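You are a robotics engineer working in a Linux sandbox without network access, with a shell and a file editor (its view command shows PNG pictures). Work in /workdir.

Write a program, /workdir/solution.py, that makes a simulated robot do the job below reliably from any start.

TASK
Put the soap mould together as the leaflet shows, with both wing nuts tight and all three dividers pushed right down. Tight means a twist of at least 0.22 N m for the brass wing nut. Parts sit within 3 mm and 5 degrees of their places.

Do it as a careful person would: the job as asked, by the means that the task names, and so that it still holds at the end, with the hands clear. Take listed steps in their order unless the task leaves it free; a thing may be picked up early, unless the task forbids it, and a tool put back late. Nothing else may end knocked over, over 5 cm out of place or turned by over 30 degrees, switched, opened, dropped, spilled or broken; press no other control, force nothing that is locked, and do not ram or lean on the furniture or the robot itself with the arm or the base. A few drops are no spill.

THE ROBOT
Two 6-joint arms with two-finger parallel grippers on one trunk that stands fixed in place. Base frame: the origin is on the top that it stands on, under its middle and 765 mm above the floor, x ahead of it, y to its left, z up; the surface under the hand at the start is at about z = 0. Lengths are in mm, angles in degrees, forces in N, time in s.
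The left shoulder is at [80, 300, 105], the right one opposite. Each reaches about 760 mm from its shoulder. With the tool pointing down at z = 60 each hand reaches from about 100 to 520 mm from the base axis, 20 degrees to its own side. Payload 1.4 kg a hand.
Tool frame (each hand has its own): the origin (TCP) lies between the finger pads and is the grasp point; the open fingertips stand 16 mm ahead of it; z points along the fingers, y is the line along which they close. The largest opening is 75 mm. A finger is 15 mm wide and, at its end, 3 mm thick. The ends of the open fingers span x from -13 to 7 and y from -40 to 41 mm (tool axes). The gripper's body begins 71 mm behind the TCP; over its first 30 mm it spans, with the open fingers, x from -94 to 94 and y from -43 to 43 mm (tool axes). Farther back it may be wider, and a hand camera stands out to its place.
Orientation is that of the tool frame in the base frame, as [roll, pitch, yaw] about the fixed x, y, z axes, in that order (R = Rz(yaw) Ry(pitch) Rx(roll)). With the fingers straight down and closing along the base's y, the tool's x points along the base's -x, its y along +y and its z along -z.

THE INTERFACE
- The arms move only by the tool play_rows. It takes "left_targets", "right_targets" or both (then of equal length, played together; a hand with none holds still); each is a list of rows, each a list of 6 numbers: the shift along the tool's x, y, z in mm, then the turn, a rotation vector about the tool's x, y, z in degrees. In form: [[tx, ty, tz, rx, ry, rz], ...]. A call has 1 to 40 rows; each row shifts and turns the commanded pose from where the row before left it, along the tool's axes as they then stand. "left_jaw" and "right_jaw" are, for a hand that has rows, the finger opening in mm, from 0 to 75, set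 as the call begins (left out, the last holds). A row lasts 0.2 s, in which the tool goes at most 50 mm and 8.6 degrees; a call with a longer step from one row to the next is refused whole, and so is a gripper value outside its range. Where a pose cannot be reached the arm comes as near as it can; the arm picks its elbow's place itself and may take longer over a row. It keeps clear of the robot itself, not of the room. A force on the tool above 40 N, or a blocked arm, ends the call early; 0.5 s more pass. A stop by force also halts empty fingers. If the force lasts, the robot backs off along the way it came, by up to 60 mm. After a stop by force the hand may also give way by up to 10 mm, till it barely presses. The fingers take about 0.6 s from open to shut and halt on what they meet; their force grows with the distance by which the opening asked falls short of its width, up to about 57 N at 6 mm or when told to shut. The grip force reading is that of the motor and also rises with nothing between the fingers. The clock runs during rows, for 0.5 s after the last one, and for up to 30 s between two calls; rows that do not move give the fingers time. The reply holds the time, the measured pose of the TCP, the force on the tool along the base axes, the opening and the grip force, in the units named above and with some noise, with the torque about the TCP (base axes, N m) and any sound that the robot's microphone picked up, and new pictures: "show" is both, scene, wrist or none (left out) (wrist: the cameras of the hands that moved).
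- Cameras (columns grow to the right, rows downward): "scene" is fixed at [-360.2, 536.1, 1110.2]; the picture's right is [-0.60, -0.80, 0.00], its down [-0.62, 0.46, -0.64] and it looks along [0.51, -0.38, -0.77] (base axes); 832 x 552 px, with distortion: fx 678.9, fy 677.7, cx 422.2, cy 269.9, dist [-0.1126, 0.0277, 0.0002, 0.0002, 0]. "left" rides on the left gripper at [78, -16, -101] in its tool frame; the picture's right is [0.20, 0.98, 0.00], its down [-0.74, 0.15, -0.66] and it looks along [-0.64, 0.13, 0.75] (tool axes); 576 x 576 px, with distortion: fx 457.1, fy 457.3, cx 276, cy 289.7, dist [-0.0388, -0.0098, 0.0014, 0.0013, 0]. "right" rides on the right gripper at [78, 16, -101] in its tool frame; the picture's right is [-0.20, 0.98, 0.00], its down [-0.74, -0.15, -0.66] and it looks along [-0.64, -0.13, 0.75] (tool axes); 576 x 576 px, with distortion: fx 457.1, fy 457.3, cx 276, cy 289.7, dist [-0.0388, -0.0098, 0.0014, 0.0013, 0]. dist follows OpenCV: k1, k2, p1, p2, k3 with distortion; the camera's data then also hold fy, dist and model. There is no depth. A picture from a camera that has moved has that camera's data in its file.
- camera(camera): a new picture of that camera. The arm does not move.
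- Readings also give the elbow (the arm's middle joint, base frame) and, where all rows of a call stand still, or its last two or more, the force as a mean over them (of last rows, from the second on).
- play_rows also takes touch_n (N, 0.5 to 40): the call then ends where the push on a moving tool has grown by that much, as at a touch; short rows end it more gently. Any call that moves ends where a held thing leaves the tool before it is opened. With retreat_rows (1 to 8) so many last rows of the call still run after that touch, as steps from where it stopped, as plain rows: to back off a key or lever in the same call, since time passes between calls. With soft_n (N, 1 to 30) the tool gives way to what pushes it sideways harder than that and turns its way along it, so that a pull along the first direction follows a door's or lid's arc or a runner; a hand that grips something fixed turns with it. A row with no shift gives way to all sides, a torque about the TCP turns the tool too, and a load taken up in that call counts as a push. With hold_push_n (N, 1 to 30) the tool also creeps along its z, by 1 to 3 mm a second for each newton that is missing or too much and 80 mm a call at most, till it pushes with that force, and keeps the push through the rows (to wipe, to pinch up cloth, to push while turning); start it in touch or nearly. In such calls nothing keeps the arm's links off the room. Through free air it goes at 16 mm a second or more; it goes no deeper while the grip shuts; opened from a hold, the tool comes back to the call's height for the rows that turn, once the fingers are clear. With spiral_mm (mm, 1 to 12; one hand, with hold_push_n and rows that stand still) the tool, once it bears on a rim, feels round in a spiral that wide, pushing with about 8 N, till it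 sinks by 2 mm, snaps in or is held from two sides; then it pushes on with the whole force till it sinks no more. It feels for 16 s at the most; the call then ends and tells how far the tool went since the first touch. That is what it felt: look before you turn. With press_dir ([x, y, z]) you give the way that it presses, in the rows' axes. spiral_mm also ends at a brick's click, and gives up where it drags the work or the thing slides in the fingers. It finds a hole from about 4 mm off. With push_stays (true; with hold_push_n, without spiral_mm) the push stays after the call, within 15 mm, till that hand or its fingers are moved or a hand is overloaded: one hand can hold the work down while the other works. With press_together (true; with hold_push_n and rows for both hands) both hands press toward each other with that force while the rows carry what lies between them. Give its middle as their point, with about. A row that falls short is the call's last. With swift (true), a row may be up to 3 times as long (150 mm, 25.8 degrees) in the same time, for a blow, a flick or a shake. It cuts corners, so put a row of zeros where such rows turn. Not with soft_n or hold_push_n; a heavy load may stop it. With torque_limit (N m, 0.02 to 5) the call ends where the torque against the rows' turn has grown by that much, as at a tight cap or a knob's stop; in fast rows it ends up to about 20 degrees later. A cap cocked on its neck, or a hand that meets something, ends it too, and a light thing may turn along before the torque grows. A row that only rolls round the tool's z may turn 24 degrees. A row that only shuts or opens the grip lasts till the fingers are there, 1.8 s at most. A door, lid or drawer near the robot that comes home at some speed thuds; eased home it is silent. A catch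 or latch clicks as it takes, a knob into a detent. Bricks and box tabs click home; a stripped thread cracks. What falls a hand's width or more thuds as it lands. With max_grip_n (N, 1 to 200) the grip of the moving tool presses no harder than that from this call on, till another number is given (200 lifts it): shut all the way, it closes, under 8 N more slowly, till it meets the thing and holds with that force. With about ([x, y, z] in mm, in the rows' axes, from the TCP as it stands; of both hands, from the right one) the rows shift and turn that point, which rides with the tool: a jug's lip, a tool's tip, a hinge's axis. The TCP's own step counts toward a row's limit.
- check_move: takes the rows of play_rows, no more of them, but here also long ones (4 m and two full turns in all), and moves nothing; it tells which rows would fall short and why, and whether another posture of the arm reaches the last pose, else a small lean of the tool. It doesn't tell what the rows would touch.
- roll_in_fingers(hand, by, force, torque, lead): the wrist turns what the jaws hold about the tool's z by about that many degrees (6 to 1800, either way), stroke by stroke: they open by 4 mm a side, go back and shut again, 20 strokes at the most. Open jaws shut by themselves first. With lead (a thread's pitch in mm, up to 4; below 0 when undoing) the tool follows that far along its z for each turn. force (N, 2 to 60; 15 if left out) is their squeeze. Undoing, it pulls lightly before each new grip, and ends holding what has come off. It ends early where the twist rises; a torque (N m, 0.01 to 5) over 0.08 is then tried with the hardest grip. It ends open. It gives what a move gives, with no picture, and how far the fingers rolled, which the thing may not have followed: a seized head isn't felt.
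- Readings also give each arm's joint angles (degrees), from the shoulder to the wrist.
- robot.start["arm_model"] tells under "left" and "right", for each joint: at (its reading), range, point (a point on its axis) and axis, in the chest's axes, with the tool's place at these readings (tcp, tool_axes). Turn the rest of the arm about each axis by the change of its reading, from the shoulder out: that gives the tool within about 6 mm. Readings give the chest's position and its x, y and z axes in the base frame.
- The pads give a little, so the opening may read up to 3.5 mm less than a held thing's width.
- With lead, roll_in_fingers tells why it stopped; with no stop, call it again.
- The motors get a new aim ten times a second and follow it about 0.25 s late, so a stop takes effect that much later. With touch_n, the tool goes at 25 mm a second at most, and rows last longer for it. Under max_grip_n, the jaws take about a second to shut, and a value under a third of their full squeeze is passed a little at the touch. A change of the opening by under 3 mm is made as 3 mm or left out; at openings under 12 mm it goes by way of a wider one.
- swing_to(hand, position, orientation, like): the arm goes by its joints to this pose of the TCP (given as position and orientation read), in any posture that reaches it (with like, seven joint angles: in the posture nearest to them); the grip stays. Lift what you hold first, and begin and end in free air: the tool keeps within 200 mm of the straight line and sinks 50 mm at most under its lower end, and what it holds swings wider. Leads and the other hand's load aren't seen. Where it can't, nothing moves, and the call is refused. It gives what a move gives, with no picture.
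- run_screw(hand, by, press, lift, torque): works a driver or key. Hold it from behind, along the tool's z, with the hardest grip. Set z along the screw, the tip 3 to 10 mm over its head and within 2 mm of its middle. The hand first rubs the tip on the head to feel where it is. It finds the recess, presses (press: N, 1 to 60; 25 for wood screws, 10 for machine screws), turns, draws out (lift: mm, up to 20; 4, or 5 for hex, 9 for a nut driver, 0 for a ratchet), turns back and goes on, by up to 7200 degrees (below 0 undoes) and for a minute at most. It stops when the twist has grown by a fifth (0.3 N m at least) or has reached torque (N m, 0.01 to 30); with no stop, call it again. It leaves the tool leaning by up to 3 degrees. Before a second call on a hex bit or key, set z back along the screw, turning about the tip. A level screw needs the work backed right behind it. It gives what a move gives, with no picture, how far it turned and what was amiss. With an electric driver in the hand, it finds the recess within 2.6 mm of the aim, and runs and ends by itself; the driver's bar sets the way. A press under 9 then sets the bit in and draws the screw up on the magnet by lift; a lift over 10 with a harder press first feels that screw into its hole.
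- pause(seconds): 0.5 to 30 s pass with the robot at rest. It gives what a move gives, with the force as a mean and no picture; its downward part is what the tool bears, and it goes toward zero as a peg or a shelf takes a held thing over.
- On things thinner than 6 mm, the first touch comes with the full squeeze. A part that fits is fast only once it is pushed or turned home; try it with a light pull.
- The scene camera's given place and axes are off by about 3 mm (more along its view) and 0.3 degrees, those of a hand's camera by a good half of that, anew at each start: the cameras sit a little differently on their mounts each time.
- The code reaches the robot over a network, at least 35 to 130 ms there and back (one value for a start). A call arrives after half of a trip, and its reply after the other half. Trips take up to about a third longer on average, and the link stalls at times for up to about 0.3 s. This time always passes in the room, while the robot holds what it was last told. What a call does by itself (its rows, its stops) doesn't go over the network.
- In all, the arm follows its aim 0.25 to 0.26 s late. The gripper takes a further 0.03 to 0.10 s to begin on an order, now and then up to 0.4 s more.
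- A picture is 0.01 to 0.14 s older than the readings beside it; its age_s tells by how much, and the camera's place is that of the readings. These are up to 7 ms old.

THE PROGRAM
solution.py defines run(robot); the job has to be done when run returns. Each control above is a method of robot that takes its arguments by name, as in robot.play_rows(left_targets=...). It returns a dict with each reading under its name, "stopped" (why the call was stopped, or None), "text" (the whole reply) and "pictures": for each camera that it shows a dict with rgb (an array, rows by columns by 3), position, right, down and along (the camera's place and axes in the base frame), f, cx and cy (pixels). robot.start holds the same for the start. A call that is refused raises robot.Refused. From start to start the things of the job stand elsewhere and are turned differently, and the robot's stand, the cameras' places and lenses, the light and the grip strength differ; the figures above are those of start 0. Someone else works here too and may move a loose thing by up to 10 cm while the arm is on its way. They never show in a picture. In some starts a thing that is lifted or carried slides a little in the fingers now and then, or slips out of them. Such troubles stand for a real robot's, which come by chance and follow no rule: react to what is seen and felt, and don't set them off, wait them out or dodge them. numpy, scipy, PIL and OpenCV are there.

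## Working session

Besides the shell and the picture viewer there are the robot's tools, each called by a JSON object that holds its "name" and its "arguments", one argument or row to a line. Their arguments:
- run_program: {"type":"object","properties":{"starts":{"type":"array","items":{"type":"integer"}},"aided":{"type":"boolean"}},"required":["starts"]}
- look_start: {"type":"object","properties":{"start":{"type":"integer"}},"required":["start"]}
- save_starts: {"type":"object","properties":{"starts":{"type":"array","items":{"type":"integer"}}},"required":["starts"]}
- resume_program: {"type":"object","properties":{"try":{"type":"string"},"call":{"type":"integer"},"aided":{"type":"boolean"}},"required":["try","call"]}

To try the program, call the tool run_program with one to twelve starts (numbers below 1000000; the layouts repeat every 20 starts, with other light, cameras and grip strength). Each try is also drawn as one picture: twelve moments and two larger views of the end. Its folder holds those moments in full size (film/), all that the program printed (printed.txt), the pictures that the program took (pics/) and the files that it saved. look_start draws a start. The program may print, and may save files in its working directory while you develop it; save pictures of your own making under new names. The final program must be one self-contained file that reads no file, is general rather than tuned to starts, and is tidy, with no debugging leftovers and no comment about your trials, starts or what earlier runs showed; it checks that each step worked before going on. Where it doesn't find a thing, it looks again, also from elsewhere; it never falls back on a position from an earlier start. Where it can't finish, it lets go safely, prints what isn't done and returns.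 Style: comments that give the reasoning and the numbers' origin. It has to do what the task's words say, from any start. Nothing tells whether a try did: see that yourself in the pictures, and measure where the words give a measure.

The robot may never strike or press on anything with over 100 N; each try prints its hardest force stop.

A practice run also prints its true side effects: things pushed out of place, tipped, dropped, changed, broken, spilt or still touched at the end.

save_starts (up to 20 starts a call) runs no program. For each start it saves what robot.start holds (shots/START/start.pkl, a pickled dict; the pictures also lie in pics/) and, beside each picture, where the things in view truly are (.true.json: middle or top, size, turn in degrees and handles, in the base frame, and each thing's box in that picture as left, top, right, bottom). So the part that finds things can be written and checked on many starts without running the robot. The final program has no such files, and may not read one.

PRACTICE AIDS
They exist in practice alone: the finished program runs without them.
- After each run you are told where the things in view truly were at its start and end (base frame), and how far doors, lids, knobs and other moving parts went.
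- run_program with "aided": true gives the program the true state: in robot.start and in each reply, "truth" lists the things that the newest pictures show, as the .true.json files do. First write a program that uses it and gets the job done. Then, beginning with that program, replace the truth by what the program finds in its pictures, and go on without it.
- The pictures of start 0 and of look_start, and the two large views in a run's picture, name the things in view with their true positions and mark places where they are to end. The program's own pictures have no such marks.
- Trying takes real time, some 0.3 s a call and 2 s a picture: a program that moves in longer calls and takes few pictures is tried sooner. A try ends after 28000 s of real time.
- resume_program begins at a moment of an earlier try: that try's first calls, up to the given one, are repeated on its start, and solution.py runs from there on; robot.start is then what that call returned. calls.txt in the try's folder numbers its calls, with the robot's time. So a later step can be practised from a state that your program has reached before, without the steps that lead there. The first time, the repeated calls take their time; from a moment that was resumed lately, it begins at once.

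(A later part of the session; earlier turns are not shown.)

```bash
cd /workdir && cat src/80_job.py
```

```text
# ----------------------------------------------------------------------------
# The job
# ----------------------------------------------------------------------------

class Descent:
    """Lowers a held part onto a pose, which `target` tells anew after each picture.

    Friction leaves the soft joints a few millimetres off their aim, by much the same
    each time that they go the same way; so the aim is offset by what the readings show.
    """

    def __init__(self, arm, target):
        self.arm, self.part, self.target = arm, arm.load, target
        self.offset = np.zeros(6)

    def tool(self, height, offset=(0,) * 6):
        return self.target() @ shift(z=height) @ to_pose(offset) @ inverse(self.part.relative())

    def error(self):
        return to_vector(inverse(self.target()) @ self.part.pose())

    def height(self):
        return self.error()[2]

    def move(self, height, step=3.0):
        self.arm.move(self.arm.steps(self.tool(height, self.offset), step))
        dev("   move", height, self.error(), self.arm.limb.force, self.offset)  # dev

    def learn(self, gain):
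        limit = np.array([4, 4, 0, 1, 1, 1])
        self.offset = np.clip(self.offset - gain * self.error(), -limit, limit)

    def near(self, height):
        """Comes down to just over a height, in steps from which it learns."""
        for above, gain in ((7.0, 0.8), (3.5, 0.6), (0.5, 0.5)):
            if self.height() > height + above + 2.5:
                self.move(height + above, 5 if above > 5 else 2)
                self.learn(gain)


class Screwing:
    """Screws down a nut that sits on its stud: half a turn by the wing tips, let go, swing back, and so on."""

    TWIST = 0.33        # N m: half as much again as asked, for the readings scatter by 0.04
    OPEN = 66.0         # the fingers pass the wings by 10 mm

    def __init__(self, arms, world, nut):
        self.world, self.nut = world, nut
        self.arm = min(arms, key=lambda arm: norm(foot(arm.side)[:3, 3] - nut.middle()))
        self.stud = shift(np.copysign(STUD_X, nut.relative()[0, 3]), 0, WALL_TOP)
        self.rise = 0.0     # what the arm needs on top of a height to come to it
        self.yaws = self.choose_arc()

    def state(self):
        """The nut's turn, and its height over the lug."""
        T = inverse(self.stud) @ self.nut.relative()
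        return yaw_of(T), np.clip(T[2, 3], 0, NUT_BITES)

    def note(self, yaw, height):
        self.nut.place(self.world.base, self.stud @ shift(z=height) @ turn(Z, yaw), sigmas(0.4, 0.5, 0.5, 2))

    def tool(self, yaw, height):
        return self.world.base.pose() @ self.stud @ shift(z=height) @ turn(Z, yaw) @ self.grasp

    def reached(self, yaw):
        """The turn (near that one) and the height at which the hand is."""
        T = inverse(self.tool(yaw, 0) @ inverse(self.grasp)) @ self.arm.pose() @ inverse(self.grasp)
        return yaw + yaw_of(T), T[2, 3]

    def room(self, q):
        """For postures: the degrees left to the joints' ends, with 3 mm of room from the robot counted as one."""
        gaps = np.minimum(self.arm.own_gap(q, self.OPEN), self.arm.gap_to_other(q, Arm.PARKED, self.OPEN) - 12)
        return np.minimum(joint_margin(q), np.nan_to_num(gaps) / 3) - 20 * self.arm.shuns(q)

    def choose_arc(self):
        """Picks the hand's lean, and 195 degrees of turn, that leave the joints and the robot's body most room."""
        arm, yaws, best = self.arm, np.arange(0, 560, 5.0), (-np.inf,)
        for lean in (0, -7, 7, -14, 14, -21, 21):
            # With the wing tips 10 mm ahead of the TCP, the fingertips stay 6 mm or more over the lug.
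            self.grasp = shift(z=WING_TIP[1]) @ turn(X, lean) @ turn(Z, 90) @ pinch(-1, 10)
            room = self.room(arm.limb.solve(self.tool(yaws, NUT_BITES)))
            room = np.lib.stride_tricks.sliding_window_view(room, 40).min(1)
            first = np.argmax(room)
            best = max(best, (min(room[first], 12) - abs(lean) / 7, self.grasp, yaws[first:first + 40]), key=lambda b: b[0])
        dev("arc", best[0], tilt_of(best[1] @ DOWN), best[2][0])  # dev
        self.grasp = best[1]
        return best[2]

    def arc(self, start, end, height, rate):
        yaws = np.linspace(start, end, int(abs(end - start) / rate) + 2)[1:]
        return list(self.arm.as_read(self.tool(yaws, height + self.rise)))

    def look(self):
        """Measures where the mould has got to, for each stroke may shift it, and how the wings stand."""
        arm, nut, base = self.arm, self.nut, self.world.base
        base.loosen(sigmas(1.5, 0, 0, 0.6))
        shown, share = arm.snap([nut])[nut]
        if base.suspect:
            raise Trouble("the base isn't where it was")
        if shown > World.ENOUGH and share < World.FITS + 0.1:
            yaw, height = self.state()
            poses = base.pose() @ self.stud @ shift(z=height) @ turn(Z, np.arange(0, 180, 12.0))
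            found = Hunt(self.world, nut).choose(self.world.view(arm.name, arm.picture), poses, sigmas(0.7, 1.5, 1, 7))
            self.note(yaw_of(inverse(base.pose()) @ nut.pose()) if found else yaw, height)
            nut.suspect &= not (found or nut.fast)
            dev("  wings", found, yaw, self.state())  # dev
            if nut.suspect:
                raise Trouble("the nut isn't on its stud")

    def come_down(self):
        """Lowers the open hand round the nut, at the turn where the arm reaches highest."""
        arm = self.arm
        q = arm.limb.solve(self.tool(self.yaws, LIFT))
        best = np.argmax(self.room(q).clip(max=10) + self.yaws / 200)
        arm.travel(q[best], self.OPEN)
        self.look()
        arm.go(self.tool(self.yaws[best], self.state()[1]), step=6)
        return self.yaws[best]

    def swing(self, yaw, height):
        """Opens the hand and turns it round the nut; the still rows give the fingers time."""
        self.arm.move([self.arm.aim] * 4 + self.arc(self.here, yaw, height, 15), self.OPEN, swift=True)
        self.here = yaw

    def regrip(self, look):
        """Swings back as far as the arc allows and takes the wings again."""
        arm, first = self.arm, self.yaws[0] + 12
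        for again in (False, True):
            yaw, height = self.state()
            if not again or abs((yaw - self.here + 90) % 180 - 90) > 6:
                self.swing(first + (yaw - first) % 180, height)
                self.rise += 0.6 * (height - self.reached(self.here)[1])
                if look and not again:
                    self.look()
        arm.set_jaw(0)
        self.check_wings()

    def check_wings(self):
        if abs(self.arm.limb.opening + 1 - 2 * WING_TIP[0]) > 2.5:
            raise Trouble("the fingers miss the nut's wings")

    def stroke(self, degrees, **options):
        """Turns the nut on, and returns whether the twist stopped that, and the twist that is read then."""
        arm, (_, height), end = self.arm, self.state(), max(self.here - degrees, self.yaws[0])
        # Aiming 2 mm low presses with about 4 N: the thread catches, and the mould stays down.
        stopped = arm.play(self.arc(self.here, end, height - 2, 8.2) + self.arc(end, end, height - 2, 1) * 2, **options)
        yaw = self.reached((self.here + end) / 2)[0]
        height -= PITCH * (self.here - yaw) / 360
        dev("  stroke", self.here - yaw, self.reached(yaw)[1], height, arm.limb.opening, arm.limb.force, arm.limb.torque[2])  # dev
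        self.note(yaw, height)
        self.here = yaw if stopped else end
        if height < NUT_BITES - PITCH:
            for part in [self.nut] + self.world.of("side") + self.world.of("end"):
                part.fast = True
        self.check_wings()
        return stopped, arm.limb.torque[2]

    def run(self):
        entry = self.here = self.come_down()
        idle, twists = [], []
        # 12 half turns bring it down, and the thread may take two more to catch.
        for number in range(24):
            self.regrip(look=number % 2 == 1)
            if not twists:
                stopped, reading = self.stroke(200, torque_limit=self.TWIST)
                if stopped or (idle and reading > np.median(idle) + 0.15):
                    twists.append(self.TWIST / 2)
                else:
                    idle.append(reading)
            # Once seated, the twist grows by about 0.004 N m a degree. The last turn is made in steps,
            # and measured against the readings while it ran freely, which are the joints' friction.
            while twists and self.here > self.yaws[0] + 1 and np.mean(twists[-3:]) < self.TWIST:
                reading = self.stroke(np.clip((self.TWIST - twists[-1]) / 0.008, 3, 40))[1]
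                twists.append(reading - (np.median(idle) if idle else 0.1))
            if twists and np.mean(twists[-3:]) >= self.TWIST:
                break
        else:
            raise Trouble("the nut doesn't get tight")
        self.swing(entry, 2)
        self.arm.go(self.tool(entry, LIFT), step=8)
        self.look()
        dev("tight", np.mean(twists[-3:]), self.state())  # dev


class Job:
    # Where the boards, the base and the leaflet are looked for first: x, y, and the usual turn.
    AREAS = {"right board": ((200, 440), (-380, -80), 0), "left board": ((200, 480), (180, 480), 0),
             "base": ((200, 380), (-100, 220), 90), "leaflet": ((470, 680), (-120, 240), 90)}

    def __init__(self, robot):
        self.robot, self.world = robot, World(robot.start)
        self.left, self.right = self.arms = [Arm(robot, self.world, name) for name in ("left", "right")]
        self.left.other, self.right.other = self.right, self.left

    def find(self, view, body):
        xs, ys, yaw = self.AREAS[body.kind]
        x, y = grid(np.arange(*xs, 7.0), np.arange(*ys, 7.0))
        hunt = Hunt(self.world, body)
        poses = hunt.guess(view, turn(Z, yaw + np.arange(-20, 21, 4.0)), np.c_[x, y, 0 * x], 12, 5)
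        body.suspect = not hunt.choose(view, poses, sigmas(6, 0.3, 0.05, 2.5))
        for b in hunt.group:
            b.known = True
        dev("find", body.kind, to_vector(body.pose()), body.suspect)  # dev

    def park(self):
        """Parks both arms; one that is hemmed in by the other goes second."""
        for arm in self.arms + self.arms[:1]:
            with contextlib.suppress(NoWay):
                arm.park()

    def overview(self):
        return self.robot.camera(camera="scene")["pictures"]["scene"]

    def survey(self):
        world, pictures = self.world, self.robot.start["pictures"]
        view = world.view("scene", pictures["scene"])
        for body in (world.right_board, world.left_board, world.base, world.leaflet):
            self.find(view, body)
        world.see(view)
        for arm in self.arms:
            world.see(world.view(arm.name, pictures[arm.name]))
        for arm in self.arms:
            arm.park()
            arm.snap()
        world.see(world.view("scene", self.overview()))
        for arm, board in ((self.left, world.left_board), (self.right, world.right_board)):
            arm.look_at(world.base.middle(), [world.base], 300)
            arm.look_at(board.middle(), [board], 260)
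        # The nuts lie loose; the search for them begins at the free end of their board.
        for nut in world.of("nut"):
            nut.place(None, world.right_board.pose() @ shift(-100, 30, BOARD_TOP), np.zeros(6))

    def visit(self, body, place, unlike=(), placed=True):
        """Looks closely at a place with the nearer free hand; if the body is `placed` there, so that it shows well.

        Returns that arm and the verdicts, or two None.
        """
        distance = np.clip(140 + body.shape.radius, 170, 280) if body.known or body.kind == "nut" else 270
        for arm in sorted(self.arms, key=lambda arm: -arm.side * place[1]):
            verdict = None if arm.load else arm.look_at(place, [body] * placed, distance, unlike)
            if verdict is not None:
                return arm, verdict
        return None, None

    def confirm(self, body, unlike=()):
        """Whether a close look, or else a second one from another side, bears out where a thing is thought to be."""
        for _ in range(2):
            arm, verdict = self.visit(body, body.middle(), unlike)
            if arm is None:
                return not body.suspect
            if verdict[body][1] > self.world.FITS + 0.07:
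                return True
            unlike = [*unlike, arm.line_of_sight(body.middle())]
        return False

    def examine(self, body, place, patience=1):
        """Whether a lost thing turns up near a place; it gives up after `patience` looks that show nothing."""
        hunt, first, unlike, votes = Hunt(self.world, body), place, [], 0
        while patience and len(unlike) < 5:
            arm, _ = self.visit(body, place, unlike, votes > 0)
            if arm is None:
                break
            votes = hunt.add(arm.name, arm.picture, place)
            if votes > 1:
                body.known = True
                self.world.see(self.world.view(arm.name, arm.picture), [body])
                dev("found", body.kind, body.middle(), tilt_of(body.pose()))  # dev
                return True
            patience -= votes < 1
            place = body.middle() if votes > 0 else first
            unlike.append(arm.line_of_sight(place))
        body.place(None, shift(*(first - body.shape.middle)), np.zeros(6))
        return False

    def haunts(self, body):
        """Where to look for a lost thing, and how patiently: where it was, where the overview hints, then all over."""
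        last = body.middle() * (1, 1, 0) + (0, 0, 20)
        yield last, 2
        self.park()
        Hunt(self.world, body).add("scene", self.overview(), last)
        yield body.middle(), 2
        x, y = grid((130, 280, 430), np.arange(-450, 451, 150.0))
        for place in sorted(np.c_[x, y, 0 * x + 20], key=lambda place: norm(place - last)):
            yield place, 1
        yield last, 3

    def search(self, body):
        """Finds a thing anew."""
        body.known, body.seat = False, None
        if not any(self.examine(body, *haunt) for haunt in self.haunts(body)):
            raise Trouble(f"the {body.kind} is lost")
        if body.kind in GRASPS:
            self.note_seat(body)

    def note_seat(self, part):
        """If a part stands in one of its seats, it rides on the base from now on. Returns whether it does."""
        base = self.world.base
        for number, seats in enumerate(seats_of(part.kind)):
            errors = to_vector(inverse(base.pose() @ seats) @ part.pose())
            seat, error = min(zip(seats, errors), key=lambda pair: abs(pair[1][5]))
            if norm(error[:2]) < 3 and proud(part, error) < 3 and norm(error[3:5]) < (12 if part.kind == "nut" else 5):
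                if part.kind == "nut":
                    part.place(base, seat @ to_pose(error * (0, 0, 1, 0, 0, 1)), sigmas(0.4, 0.7, 1, 2))
                else:
                    part.place(base, seat @ to_pose(error * (1, 0.5, 0, 0, 0, 0)), sigmas(0.4, 0.4, 0.3, 0.1))
                    part.seat = number
                return True
        return False

    def review(self):
        """Makes sure of every thing that is missing or that a picture has cast doubt on."""
        for body in self.world.bodies:
            if body is not self.world.leaflet and body not in (self.left.load, self.right.load):
                if not body.known or (body.suspect and not body.fast and not self.confirm(body)):
                    self.search(body)
                body.suspect = False

    def expect(self, arm, body):
        """Takes a picture, which must show the thing where it is thought to be."""
        if arm.snap([body])[body][1] < self.world.FITS:
            body.suspect = True
            raise Trouble(f"the {body.kind} isn't where it was")

    def seize(self, part, hold, way, stages):
        """Brings the open hand in along a direction, looking from each of these distances, and shuts it on the part."""
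        arm = hold.arm
        grasp = lambda: part.pose() @ hold.grasp
        for distance in stages:
            self.expect(arm, part)
            arm.go(shift(*(distance * way)) @ grasp(), 1.5 if hold.press else None, step=8)
        self.expect(arm, part)
        arm.go(grasp(), 1.5, step=4)
        if hold.press:
            arm.move(arm.steps(shift(*(-hold.press * way)) @ grasp(), 2))
        off = to_vector(inverse(grasp()) @ arm.pose())
        arm.set_jaw(0)
        dev("gripped", off, arm.limb.opening)  # dev
        # The pads give, so the opening reads a little under the width.
        if abs(arm.limb.opening + 1.2 - hold.width) > 2.4 + hold.slack:
            raise Trouble(f"the grip on the {part.kind} is {arm.limb.opening} mm wide")
        # The pads centre the part, and square it up if it has flat faces.
        flat = part.kind != "nut"
        off *= (1, 0, 1, 0, 1, 0) if flat else (1, 0, 1, 1, 1, 1)
        if isinstance(part.parent, Body):
            part.parent.loosen(sigmas(0.7, 0, 0, 0.3))
        part.place(arm.limb.tool, inverse(hold.grasp @ to_pose(off)), np.zeros(6))
        part.loosen((1.2, 0.4, 1.2, 0.8 if hold.width < 50 else 2.5, 1.2, 0.8) if flat else (1.5, 0.4, 1.5, 4, 10, 4), shift())
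        arm.load, arm.grip, part.seat = part, arm.limb.opening, None

    def check_load(self, arm):
        """Measures anew how the part sits in the hand, for it may have slid between the pads."""
        part = arm.load
        part.loosen((3, 0.1, 3, 0.2, 4, 0.2), shift())
        shown, share = arm.snap([part])[part]
        if shown > World.ENOUGH and share < World.FITS + 0.05:
            part.loosen((7, 0.5, 7, 2, 12, 2), shift())
            self.world.see(self.world.view(arm.name, arm.picture), [part])
            if part.suspect:
                part.known = False
                raise Trouble(f"the {part.kind} has slid in the fingers")

    def take(self, part, hold):
        """Picks a part up. The hand comes from above, but along the faces that it will pinch."""
        arm, lift, grasp = hold.arm, lift_of(self.world, part), part.pose() @ hold.grasp
        way = unit(UP - grasp[2, 1] * grasp[:3, 1])
        arm.require(arm.limb.solve(grasp))
        arm.travel(arm.limb.solve(shift(*(LIFT * way)) @ grasp), hold.opening)
        if part.kind == "nut":
            part.loosen((0.5, 2, 2, 15, 4, 3), part.relative() @ shift(z=11))
        self.seize(part, hold, way, [12])
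        arm.go(shift(z=lift) @ arm.pose(), step=8)
        arm.rise_clear()
        self.check_load(arm)

    def pass_over(self, carry):
        """Passes the load to the other hand."""
        giver, heir, hold = carry.hold.arm, carry.heir.arm, carry.heir
        part, away = giver.load, shift(z=-Meeting.AWAY)
        heir.park()
        giver.travel(giver.limb.solve(carry.place @ inverse(part.relative())))
        self.check_load(giver)
        slid, turned = apart(inverse(carry.hold.grasp) @ hold.grasp, part.relative() @ hold.grasp)
        if slid > 2.5 or turned > 3:
            raise Trouble(f"the {part.kind} has slid in the fingers")
        heir.travel(heir.limb.solve(part.pose() @ hold.grasp @ away), hold.opening)
        try:
            self.seize(part, hold, -heir.pose()[:3, 2], [35, 12])
            giver.load = None
        finally:
            leaver = giver if heir.load else heir
            leaver.set_jaw(min(giver.limb.opening + 1 + LEAVE_GAP, 75) if heir.load else hold.opening)
            leaver.go(leaver.pose() @ away, step=8)
        self.check_load(heir)

    def hover(self, arm, seat):
        """Brings the part over its seat, with the other hand watching if it can. Returns the arms that see it."""
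        part = arm.load
        descent = Descent(arm, lambda: self.world.base.pose() @ seat)
        entry = ENTRY[part.kind]
        arm.require(arm.limb.solve(descent.tool(0)))
        arm.travel(arm.limb.solve(descent.tool(entry + HOVER)))
        self.check_load(arm)
        target = descent.target()[:3, 3] + (0, 0, entry)
        watched = arm.other.look_at(target, [part, self.world.base], 200 if part.kind == "nut" else 240,
                                    [arm.line_of_sight(target)], [arm.limb.solve(descent.tool(0))]) is not None
        if self.world.base.suspect:
            raise Trouble("the base isn't where it was")
        dev("hover", descent.error(), "in hand", to_vector(part.relative()))  # dev
        return descent, [arm, arm.other][:1 + watched]

    def look(self, eyes, part):
        for arm in eyes:
            arm.snap([part])

    def insert(self, arm, seat):
        part, world = arm.load, self.world
        descent, eyes = self.hover(arm, seat)
        checkpoint(self, "hover", arm=arm, seat=seat)  # dev
        gates, pecks = list(GATES[part.kind]), 0
        while True:
            if gates:
                descent.near(gates[0])
            goal = max(gates.pop(0) - 8 if gates else descent.height() - 14, -6)
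            descent.move(goal)
            height = descent.height()
            if height > 1.0 and height < goal + 5:
                continue
            if height < 3.5:
                world.base.loosen(sigmas(0.5, 0, 0, 0.2))
                part.loosen((0.7, 0.3, 0.7, 0.5, 1, 0.5), shift())
                self.look(eyes[::-1], part)
                dev("down?", descent.error())  # dev
                if proud(part, descent.error()) < 2.5:
                    break
            pecks += 1
            if pecks > 12:
                raise Trouble(f"the {part.kind} doesn't go in")
            gates.insert(0, max(height, 4))
            descent.learn(0.4)
            if pecks > 2:
                descent.offset[:2] += arm.random.normal(0, 0.5, 2)
            descent.move(gates[0] + 9)
            if pecks % 3 == 0:
                world.base.loosen(sigmas(1, 0, 0, 0.3))
                part.loosen((0.7, 0.3, 0.7, 0.5, 1, 0.5), shift())
                self.look(eyes, part)
        if part.kind in ("long", "short"):
            descent.move(-10)
        self.release(arm, world.base)
        self.look(eyes, part)
        dev("seated", descent.error(), pecks)  # dev
        if part.suspect or not self.note_seat(part):
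            if part.kind == "nut":
                part.place(None, part.pose(), sigmas(2, 2, 5, 5))
            raise Trouble(f"the {part.kind} doesn't sit right")

    def release(self, arm, support):
        part = arm.load
        arm.play(arm.steps(shift(z=-1) @ arm.pose(), 3))
        part.place(support, inverse(support.pose()) @ part.pose() if support else part.pose(), sigmas(1.5, 1.5, 1.5, 1))
        arm.load = None
        arm.set_jaw(min(arm.limb.opening + 1 + LEAVE_GAP, 75))
        arm.go(shift(z=LIFT) @ arm.pose(), step=8)

    def set_down(self, arm, place):
        part = arm.load
        floor = apply(place, part.shape.corners)[:, 2].min()
        tool = lambda height: shift(z=height) @ place @ inverse(part.relative())
        height = lambda: apply(part.pose(), part.shape.corners)[:, 2].min() - floor
        arm.require(arm.limb.solve(tool(0)))
        arm.travel(arm.limb.solve(tool(LIFT - 10)))
        if part.known:
            self.check_load(arm)
        arm.go(tool(6), step=6)
        for _ in range(6):
            before = height()
            arm.play(arm.steps(tool(before - 4), 2))
            dev("lower", height(), arm.limb.force)  # dev
            if height() > before - 1.5 or height() < -1:
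                break
        self.release(arm, None)
        if part.kind == "nut":
            part.known = False      # it rocks as it comes to rest, so it is looked for anew
        elif part.known:
            arm.snap([part])
        dev("  set down", to_vector(inverse(place) @ part.pose()), tilt_of(part.pose()))  # dev

    def let_go(self, arm):
        """Puts the load down however it is held, at a near spot where it gets lowest; it may tip over there."""
        part = arm.load
        points = np.vstack([hand_points(arm.side, arm.limb.opening + TAKE_GAP), arm.load_points(250)])
        x, y, yaw = grid(np.arange(120, 420, 20.0), np.arange(-420, 421, 20.0), (0, -30, 30, -60, 60, 90))
        tools = shift(x, y) @ turn(Z, yaw) @ shift(*-arm.pose()[:2, 3]) @ arm.pose()
        points = apply(tools, points)
        terrain = arm.terrain()
        drop, roomy = ((points[..., 2] - terrain.under(points, margin)).min(1) for margin in (3, 30))
        q = arm.limb.solve(shift(z=-drop) @ tools)
        merit = drop + roomy - 0.05 * norm(tools[:, :2, 3] - arm.pose()[:2, 3], axis=1)
        best = np.argmax(np.where((joint_margin(q) > 8) & (arm.own_gap(q) > 25) & ~arm.shuns(q), merit, -np.inf))
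        part.known = False
        self.set_down(arm, shift(z=-drop[best]) @ tools[best] @ part.relative())

    def choose(self, kind, number):
        """Picks the part for a seat, and the first carry. One that lies on the base is in the way, and goes first."""
        world, options = self.world, []
        parts = [part for part in world.of(kind) if part.seat is None]
        base = inverse(world.base.pose())
        on_base = [part for part in parts
                   if (np.abs(apply(base @ part.pose(), part.shape.points)[:, :2]) < (140, 85)).all(1).any()]
        moves = [(part, number, 0) for part in on_base or parts]
        if (kind, number) == ("short", 1):
            # A short divider can't be stood on the table, but it can wait for another grasp in the near seat.
            waiting = [(part, 1, Plan.HOP) for part in world.of(kind) if part.seat == 0]
            moves += waiting or [(part, 0, Plan.HOP) for part in on_base or parts]
        for part, seat, extra in moves:
            plan = Plan(self.arms, world, part, seats_of(kind)[seat])
            carry = plan.from_rest()
            options.append((carry.cost + extra, plan, carry))
        return min(options, key=lambda option: option[0])[1:]

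    def fit(self, kind, number):
        """Makes one move toward filling a seat: a carry, or the screwing down of a nut."""
        world = self.world
        for nut in world.of("nut"):
            if kind == "nut" and nut.seat is None and nut.parent is world.base:
                screwing = Screwing(self.arms, world, nut)
                screwing.arm.other.park()
                screwing.run()
                nut.seat = int(nut.relative()[0, 3] > 0)
                return
        arm = next((arm for arm in self.arms if arm.load), None)
        if arm and arm.load.kind != kind:
            self.let_go(arm)
            return
        if arm:
            plan = Plan(self.arms, world, arm.load, seats_of(kind)[number])
        else:
            plan, carry = self.choose(kind, number)
            if not np.isfinite(carry.cost):
                plan.part.suspect = True
                raise Trouble(f"no way to bring the {kind} to its place")
            arm = carry.hold.arm
            dev("carry", kind, arm.name, carry.cost, carry.seat is not None, to_vector(carry.hold.grasp), to_vector(carry.place))  # dev
            self.take(plan.part, carry.hold)
        carry = plan.from_hand(arm)
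        dev("held", carry.cost, carry.seat is not None, carry.heir is not None, to_vector(carry.hold.grasp), to_vector(carry.place))  # dev
        if not np.isfinite(carry.cost):
            self.let_go(arm)
        elif carry.heir:
            self.pass_over(carry)
        elif carry.seat is None:
            self.set_down(arm, carry.place)
        else:
            self.insert(arm, carry.seat)

    def open_steps(self):
        """The leaflet's steps that are still to do. The far short divider goes first, for it may need the near seat."""
        steps = [("side", 0), ("side", 1), ("end", 0), ("end", 1), ("nut", 0), ("nut", 1), ("long", 0), ("short", 1), ("short", 0)]
        return [(kind, number) for kind, number in steps if all(part.seat != number for part in self.world.of(kind))]

    def recover(self):
        """After trouble: the hands let go of all but their loads and rise clear; a load that sits badly is put down."""
        for arm in self.arms:
            if not arm.load and arm.jaw < 1:
                arm.set_jaw(min(arm.limb.opening + 10, 75))
            arm.rise_clear()
            if arm.load and not arm.load.known:
                self.let_go(arm)

    def assemble(self):
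        tries, stuck = collections.Counter(), False
        while self.open_steps():
            step = self.open_steps()[0]
            # What was in an arm's way a while ago needn't be any longer.
            if tries[step] % 5 == 0:
                for arm in self.arms:
                    arm.refused = arm.refused[:0]
            tries[step] += 1
            if tries[step] > 15:
                raise Trouble(f"the {step[0]} can't be fitted")
            try:
                if stuck:
                    self.recover()
                stuck = False
                self.review()
                if step in self.open_steps()[:1]:
                    self.fit(*step)
            except Trouble as trouble:
                dev("TROUBLE", trouble)  # dev
                stuck = True
            checkpoint(self, step[0] + "_stuck" * stuck)  # dev

    def run(self):
        if not self.world.base.known:
            self.survey()
            checkpoint(self, "survey")  # dev
        self.assemble()
        self.park()


def run(robot):
    Job(robot).run()
```

```bash
cd /workdir && cat src/60_arm.py
```

```text
# ----------------------------------------------------------------------------
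# Moving without touching anything
# ----------------------------------------------------------------------------

class Trouble(Exception):
    """A step didn't work out. The job looks again and retries, or gives up."""


class NoWay(Trouble):
    """A move was found to be impossible before it began."""


class Terrain:
    """A map of the heights of the known things. The hands always come from above, so it is enough."""

    CORNER, CELLS = np.array([-260.0, -760.0]), (1040, 1520)      # cells of 1 mm

    def __init__(self, bodies):
        pieces = [apply(b.pose(), p) for b in bodies for p in b.shape.pieces] + MAST[:1]
        self.heights = np.zeros(self.CELLS, np.float32)
        for piece in sorted(pieces, key=lambda p: p[:, 2].max()):
            outline = cv2.convexHull(np.rint((piece[:, :2] - self.CORNER)[:, ::-1] * 16).astype(np.int32))
            cv2.fillConvexPoly(self.heights, outline, float(piece[:, 2].max()), shift=4)
        self.widened = {0: self.heights}

    def under(self, points, margin=0):
        """The greatest height within margin of each point."""
        if margin not in self.widened:
            self.widened[margin] = cv2.dilate(self.heights, np.ones((2 * margin + 1,) * 2, np.uint8))
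        i, j = np.moveaxis(np.clip(points[..., :2] - self.CORNER + 0.5, 0, np.array(self.CELLS) - 1).astype(int), -1, 0)
        return self.widened[margin][i, j]

    def hits(self, points, margin, above=None):
        return (points[..., 2] < self.under(points, margin) + (margin if above is None else above)).any(-1)


def outline_points(pieces, step):
    """Corners of the pieces, and points along their edges."""
    ends = np.array([e[:2] for p in pieces for e in hull_edges(ConvexHull(p))])
    points = [np.linspace(a, b, int(norm(b - a) / step) + 2) for a, b in ends]
    return np.unique(np.vstack(points).round(1), axis=0)


# The pads' front edge stands at x = 7, says the brief: a little ahead of the finger that the camera sees.
FINGER_POINTS = np.vstack([outline_points(FINGER[:3], 7), outline_points(FINGER[3:], 22), box([7], (0.3, 3), (16, 8, 0))])
PALM_POINTS = np.vstack([box(np.linspace(-94, 8, 6), np.linspace(-45, 45, 5), [-69]), outline_points(PALM[1:], 60)])
CAMERA_POINTS = {side: outline_points(camera_pieces(side), 25) for side in (1, -1)}


def hand_points(side, opening):
    finger = FINGER_POINTS + (0, opening / 2, 0)
    return np.vstack([finger, finger * (1, -1, 1), PALM_POINTS, CAMERA_POINTS[side]])


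def hand_balls(side, tool, opening, load=()):
    """Balls that cover a hand, its camera, and the points of what it holds (tool axes)."""
    y = opening / 2 + 8
    balls = [(-44, 0, -170, 45), (-44, 0, -115, 42), (85, -16 * side, -110, 33), (30, 0, -123, 25)]
    balls += [(x, s * (y + dy), z, r) for s in (-1, 1)
              for x, dy, z, r in ((-4, -5, 3, 17), (-18, 0, -26, 28), (-15, 6, -65, 30), (-65, 6, -68, 33))]
    balls = np.array(balls + [(*point, 12) for point in load])
    return apply(tool, balls[:, :3]), balls[:, 3]


def gap_between(these, those):
    (a, radii), (b, others) = these, those
    squares = (a * a).sum(-1)[..., None] + (b * b).sum(-1)[..., None, :] - 2 * a @ np.swapaxes(b, -1, -2)
    return (np.sqrt(np.abs(squares)) - radii[:, None] - others).min((-1, -2))


MAST_BALLS = (np.vstack([np.linspace((0, 0, 60), (-162, 0, 545), 12), [(-125, 0, 625)]]), np.r_[48, [32] * 11, 115])


class Arm:
    """Moves one arm. All poses given to it are true ones; it turns them into the robot's own readings."""

    PARKED = np.array([-5.0, 2, 78, 75, 90, 0])     # high over its own board, with the hand drawn in
    NOTHING = np.array([[0, 0, -60.0]])             # a point between the fingers stands for no load

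    def __init__(self, robot, world, name):
        self.robot, self.world, self.name = robot, world, name
        self.limb, self.side = world.limbs[name], world.limbs[name].side
        self.other = None
        self.aim = self.limb.read       # where the present command would bring the free arm to rest, as read
        self.jaw = self.limb.opening
        self.load, self.grip = None, 0.0    # what it holds, and the opening at which it took that
        self.imagined = None
        self.refused = np.zeros((0, 6))     # postures that it turned out not to reach
        self.random = np.random.default_rng(1)

    def pose(self):
        return self.limb.tool.pose()

    def call(self, control, **arguments):
        reply = getattr(self.robot, control)(**arguments)
        for limb in self.world.limbs.values():
            limb.note(reply)
        return reply

    def play(self, aims, jaw=None, **options):
        """Plays rows through these poses (as read), and tells why it was stopped, if it was."""
        if jaw is not None and jaw != self.jaw:
            self.jaw = options[self.name + "_jaw"] = float(np.clip(jaw, 0, 75))
        aims = np.array(aims)
        for i in range(0, len(aims), 40):
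            some = aims[i:i + 40]
            rows = to_vector(inverse(np.concatenate([[self.aim], some[:-1]])) @ some)
            reply = self.call("play_rows", **{self.name + "_targets": rows.tolist()}, **options)
            # No press of this program leaves the tool 22 mm behind: then the robot didn't follow.
            short = not reply["stopped"] and (any("out of reach" in key for key in reply)
                                              or apart(some[-1], self.limb.read)[0] > 22)
            # A call that ends early leaves the command where the tool is.
            self.aim = self.limb.read if reply["stopped"] or short else some[-1]
            self.check_grip()
            self.other.check_grip()
            if short:
                self.refused = np.vstack([self.refused, np.nan_to_num(solve_joints(self.side, some[-1]))])
                raise Trouble(f"the {self.name} arm fell short")
            if reply["stopped"]:
                return reply["stopped"]
        return None

    def move(self, aims, jaw=None, **options):
        """The same where no stop is to be expected."""
        stopped = self.play(aims, jaw, **options)
        if stopped:
            raise Trouble(f"the {self.name} arm was stopped: {stopped}")

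    def check_grip(self):
        """The thinnest part holds the fingers 3 mm apart, so they close by more than half of that if it slips out."""
        part, opening = self.load, self.limb.opening
        if part and opening < self.grip - 1.8:
            if opening > 1.5:
                self.grip, part.known = opening, False
                raise Trouble(f"the {part.kind} twisted in the fingers")
            part.place(None, part.pose(), np.zeros(6))
            part.known, self.load = False, None
            raise Trouble(f"the {part.kind} slipped from the fingers")

    def as_read(self, poses):
        q = self.limb.solve(poses)
        if (joint_margin(q) < -0.5).any():
            raise NoWay(f"the {self.name} arm can't reach there")
        return chain(self.side, q)[-1]

    def steps(self, goal, step=25.0, angle=6.0):
        """Poses on the straight way from the present aim to a true pose."""
        goal = self.as_read(goal)
        distance, turned = apart(self.aim, goal)
        count = int(max(distance / step, turned / angle)) + 1
        return between(self.aim, goal, np.arange(1, count + 1) / count)

    def learn_rest(self):
        """In free air: friction leaves the arm about 1 mm off at random, sag more steadily; take half of it in."""
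        distance, turned = apart(self.aim, self.limb.read)
        self.aim = between(self.aim, self.limb.read, 0.5 if distance < 3 and turned < 1 else 0.85)

    def go(self, goal, within=None, step=15.0, jaw=None):
        """Goes straight to a pose through free air; with `within`, tries until it is that near (mm)."""
        for _ in range(4 if within else 1):
            self.move(self.steps(goal, step), jaw)
            self.learn_rest()
            distance, turned = apart(goal, self.pose())
            if within is None or (distance < within and turned < within / 2):
                break

    def set_jaw(self, opening):
        self.play([self.aim], opening)

    @contextlib.contextmanager
    def holding(self, points):
        """For planning: reckons with these points in the hand (tool axes), or with None as an empty hand."""
        self.imagined = self.NOTHING if points is None else points
        try:
            yield
        finally:
            self.imagined = None

    def load_points(self, count):
        points = self.imagined
        if points is None:
            points = apply(self.load.relative(), self.load.shape.points) if self.load else self.NOTHING
        return points[::len(points) // count + 1]

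    def balls(self, q, opening=None):
        """Balls that cover the links, and balls that cover the hand with its load."""
        frames = self.limb.frames(q)
        opening = max(self.limb.opening, self.jaw) if opening is None else opening
        return arm_balls(frames), hand_balls(self.side, frames[-1], opening, self.load_points(24))

    def own_gap(self, q, opening=None):
        """The room that the hand has from its own arm (but for the last links), and either from the camera's mast."""
        (centres, radii), hand = self.balls(q, opening)
        return np.minimum.reduce([gap_between(hand, (centres[..., :-5, :], radii[:-5])),
                                  gap_between(hand, MAST_BALLS), gap_between((centres, radii), MAST_BALLS)])

    def load_gap(self, q):
        """The same for the thing in the hand, which the robot doesn't know of."""
        frames, points = self.limb.frames(q), self.load_points(24)
        (centres, radii), load = arm_balls(frames), (apply(frames[-1], points), np.full(len(points), 8.0))
        return np.minimum(gap_between(load, (centres[..., :-5, :], radii[:-5])), gap_between(load, MAST_BALLS))

    def shuns(self, q):
        """Whether postures are like one that the robot would not go to."""
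        return (np.abs(q[..., None, :] - self.refused).max(-1) < 7).any(-1)

    def gap_to_other(self, q, posture=None, opening=None):
        """The room between this arm and the other one, as that stands or in a given posture."""
        others = self.other.balls(self.other.limb.joints.q if posture is None else posture)
        return np.minimum.reduce([gap_between(a, b) for a in self.balls(q, opening) for b in others])

    def crowding(self, q, terrain, opening, alone=False):
        """For postures: 0 with ample room, 1 where it gets close to something, 2 where it may touch.

        With `alone`, the other arm is left out, for it can be sent away.
        """
        frames = self.limb.frames(q)
        points = apply(frames[-1], np.vstack([hand_points(self.side, opening), self.load_points(250)]))
        centres, radii = arm_balls(frames)
        links = (centres[..., 6:, 2] - radii[6:] - terrain.under(centres[..., 6:, :], 45)).min(-1)
        gap = np.minimum.reduce([4 + 0.7 * self.own_gap(q, opening), self.load_gap(q), links,
                                 self.gap_to_other(q) - 8 + 1000 * alone])
        return np.where(terrain.hits(points, 5) | (gap < 4) | self.shuns(q), 2, terrain.hits(points, 18) | (gap < 20))

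    def terrain(self, without=None):
        carried = (self.load, self.other.load, without)
        return Terrain([b for b in self.world.known() if b not in carried])

    def along(self, corners, step, angle):
        """Postures along straight joint moves through the corners, at most that far apart."""
        path = [corners[0]]
        for a, b in zip(corners, corners[1:]):
            tools = chain(self.side, np.linspace(a, b, 9))[-1]
            distances, angles = apart(tools[:-1], tools[1:])
            count = int(8 * max(distances.max() / step, angles.max() / angle)) + 1
            path += list(np.linspace(a, b, count + 1)[1:])

    def route(self, goal, opening):
        """The shortest of some ways to a posture, with room to spare; the detours lift the hand at either end."""
        start, terrain = self.limb.joints.q, self.terrain()

        def lifted(q, degrees, level):
            return np.clip(q + degrees * np.array([0, -1, 0, level, 0, 0]), LOWER + 3, UPPER - 3)

        ways = [[start, goal]]
        ways += [[start, lifted(start, a, level), lifted(goal, b, level), goal]
                 for a, b in ((5, 5), (12, 12), (0, 14), (14, 0), (22, 22), (34, 34)) for level in (1, 0)]
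        for _ in range(50):
            a, b, c = self.random.uniform(0, 30, 3)
            middle = lifted((start + goal) / 2 + self.random.normal(0, (15, 8, 15, 15, 15, 30)), c + 10, 0.5)
            ways.append([start, lifted(start + self.random.normal(0, 2, 6), a, 1), middle, lifted(goal, b, 1), goal])
        best, refusals = (np.inf, None), 0
        for number, corners in enumerate(ways):
            path = self.along(corners, 9, 3)
            if len(path) >= best[0] or (number > 12 and best[1] is not None):
                continue
            crowding = self.crowding(path, terrain, opening)
            # It may have to begin in a tight spot, so the first steps are only made costly.
            cost = len(path) + 8 * (crowding ** 2).sum()
            if cost < best[0] and not (crowding[3:] == 2).any():
                short = self.short_rows(path)
                if not short:
                    best = (cost, corners)
                refusals += min(len(path), 40) in short
                if refusals > 3:
                    break
        return best[1]

    def short_rows(self, path):
        """Asks the robot about the way through these postures: the numbers of the rows that it wouldn't follow."""
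        aims = chain(self.side, path[np.linspace(0, len(path) - 1, min(len(path), 40)).astype(int)])[-1]
        rows = to_vector(inverse(np.concatenate([[self.aim], aims[:-1]])) @ aims)
        text = self.robot.check_move(**{self.name + "_targets": rows.tolist()})["text"]
        return [int(n) for n in re.findall(r"\d+", text.partition("fall short")[2].partition("(")[0])]

    def require(self, q):
        """Makes sure that the arm can take a posture at all, and sends the other arm out of the way."""
        if joint_margin(q) < 0:
            raise NoWay(f"the {self.name} arm can't reach there")
        way = np.linspace(self.limb.joints.q, q, 13)[1:]
        if self.gap_to_other(way).min() < 30 and not self.other.load and not np.array_equal(q, self.PARKED):
            with contextlib.suppress(NoWay):
                self.other.park()
        if self.own_gap(q) < 25 and len(way) in self.short_rows(way):
            self.refused = np.vstack([self.refused, q])
            raise NoWay(f"the {self.name} arm would come too near the robot")

    def travel(self, q, jaw=None):
        """Goes to a posture by a free way."""
        self.require(q)
        opening = self.limb.opening if self.load else max(self.limb.opening, self.jaw if jaw is None else jaw)
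        corners = self.route(q, opening)
        if corners is None and not (self.other.parked() or self.other.load or np.array_equal(q, self.PARKED)):
            self.other.park()
            corners = self.route(q, opening)
        if corners is None:
            self.refused = np.vstack([self.refused, q])
            raise NoWay(f"the {self.name} arm finds no free way")
        # Well under the rows' limits: gentle enough that the soft arm stays on its path.
        self.move(chain(self.side, self.along(corners, 28, 7)[1:])[-1], jaw)
        self.learn_rest()

    def parked(self):
        return np.abs(self.limb.joints.q - self.PARKED).max() < 4

    def park(self):
        if not self.parked():
            self.refused = self.refused[np.abs(self.refused - self.PARKED).max(1) > 7]
            self.travel(self.PARKED)

    def rise_clear(self):
        """Rises until the hand and its load are clear of all things."""
        terrain, points = self.terrain(), np.vstack([hand_points(self.side, self.limb.opening), self.load_points(250)])
        with contextlib.suppress(NoWay):
            for _ in range(5):
                if terrain.hits(apply(self.pose(), points), 8):
                    self.go(shift(z=20) @ self.pose(), step=7)

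    def snap(self, watch=()):
        """Takes a picture with this hand's camera and corrects the estimate by it."""
        self.picture = self.robot.camera(camera=self.name)["pictures"][self.name]
        return self.world.see(self.world.view(self.name, self.picture), watch)

    def viewpoint(self, target, bodies=(), distance=220.0, unlike=(), keep_off=()):
        """A posture from which the camera sees the bodies well, with the target point between the open fingers.

        It differs from the ways of looking in `unlike`, and leaves the other arm room for the postures keep_off.
        """
        yaw, pitch, far = grid(np.arange(-180, 180, 15.0), (-15, 0, 12, 25, 40, 55), distance * np.array([0.85, 1, 1.2, 1.45]))
        turns, mount = turn(Z, yaw) @ turn(Y, -pitch) @ DOWN, self.limb.camera.relative()
        # 12 degrees off the camera's axis, away from the gripper's body.
        ahead = apply(mount, far[:, None] * unit(np.array([0, -0.22, 1])))
        tools = shift(*(target - (turns[:, :3, :3] @ ahead[..., None])[..., 0]).T) @ turns
        q = self.limb.solve(tools)
        good = np.flatnonzero(joint_margin(q) > 4)
        good = good[self.crowding(q[good], self.terrain(), 75, alone=not keep_off and not self.other.load) == 0]
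        for posture in keep_off:
            good = good[self.gap_to_other(q[good], posture, 75) > 25]
        if not len(good):
            return None
        tools, q, far = tools[good], q[good], far[good]
        ways = unit(target - (tools @ mount)[:, :3, 3])
        merit = (distance / np.maximum(far, distance)) ** 1.5 * np.exp(-norm(q - self.limb.joints.q, axis=1) / 500)
        for way in unlike:
            merit *= 1 - 0.9 * np.exp(-(norm(ways - way, axis=1) / 0.5) ** 2)
        if not bodies:
            return q[np.argmax(merit * ways[:, 2] ** 2)]
        best, known, lens = (0, None), self.world.known(), self.limb.lens
        for _ in range(14):
            i = np.argmax(merit)
            camera = tools[i] @ mount
            lens.block(*robot_outline(self.limb, self.other.limb, camera, tools[i], 75))
            c = Contour(lens, camera, bodies, known)
            # What counts is the body that shows least, and then the first one.
            shown = np.bincount(c.owner, c.weights, len(bodies))
            best = max(best, (merit[i] * shown[0] * min(shown.min(), 40), q[i]), key=lambda b: b[0])
            merit = np.where(norm(ways - ways[i], axis=1) < 0.25, 0, merit)
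            if not merit.any():
                break
        return best[1]

    def look_at(self, target, bodies, distance, unlike=(), keep_off=()):
        """Takes a picture from such a viewpoint, watching the first body. Returns the verdicts, or None if it can't."""
        for _ in range(3):
            q = self.viewpoint(target, bodies, distance, unlike, keep_off)
            if q is None:
                break
            try:
                self.travel(q, 75)
            except NoWay:
                dev("  no way to a viewpoint", self.name, q)  # dev
                continue
            return self.snap(bodies[:1])
        return None

    def line_of_sight(self, target):
        return unit(target - self.limb.camera.pose()[:3, 3])
```

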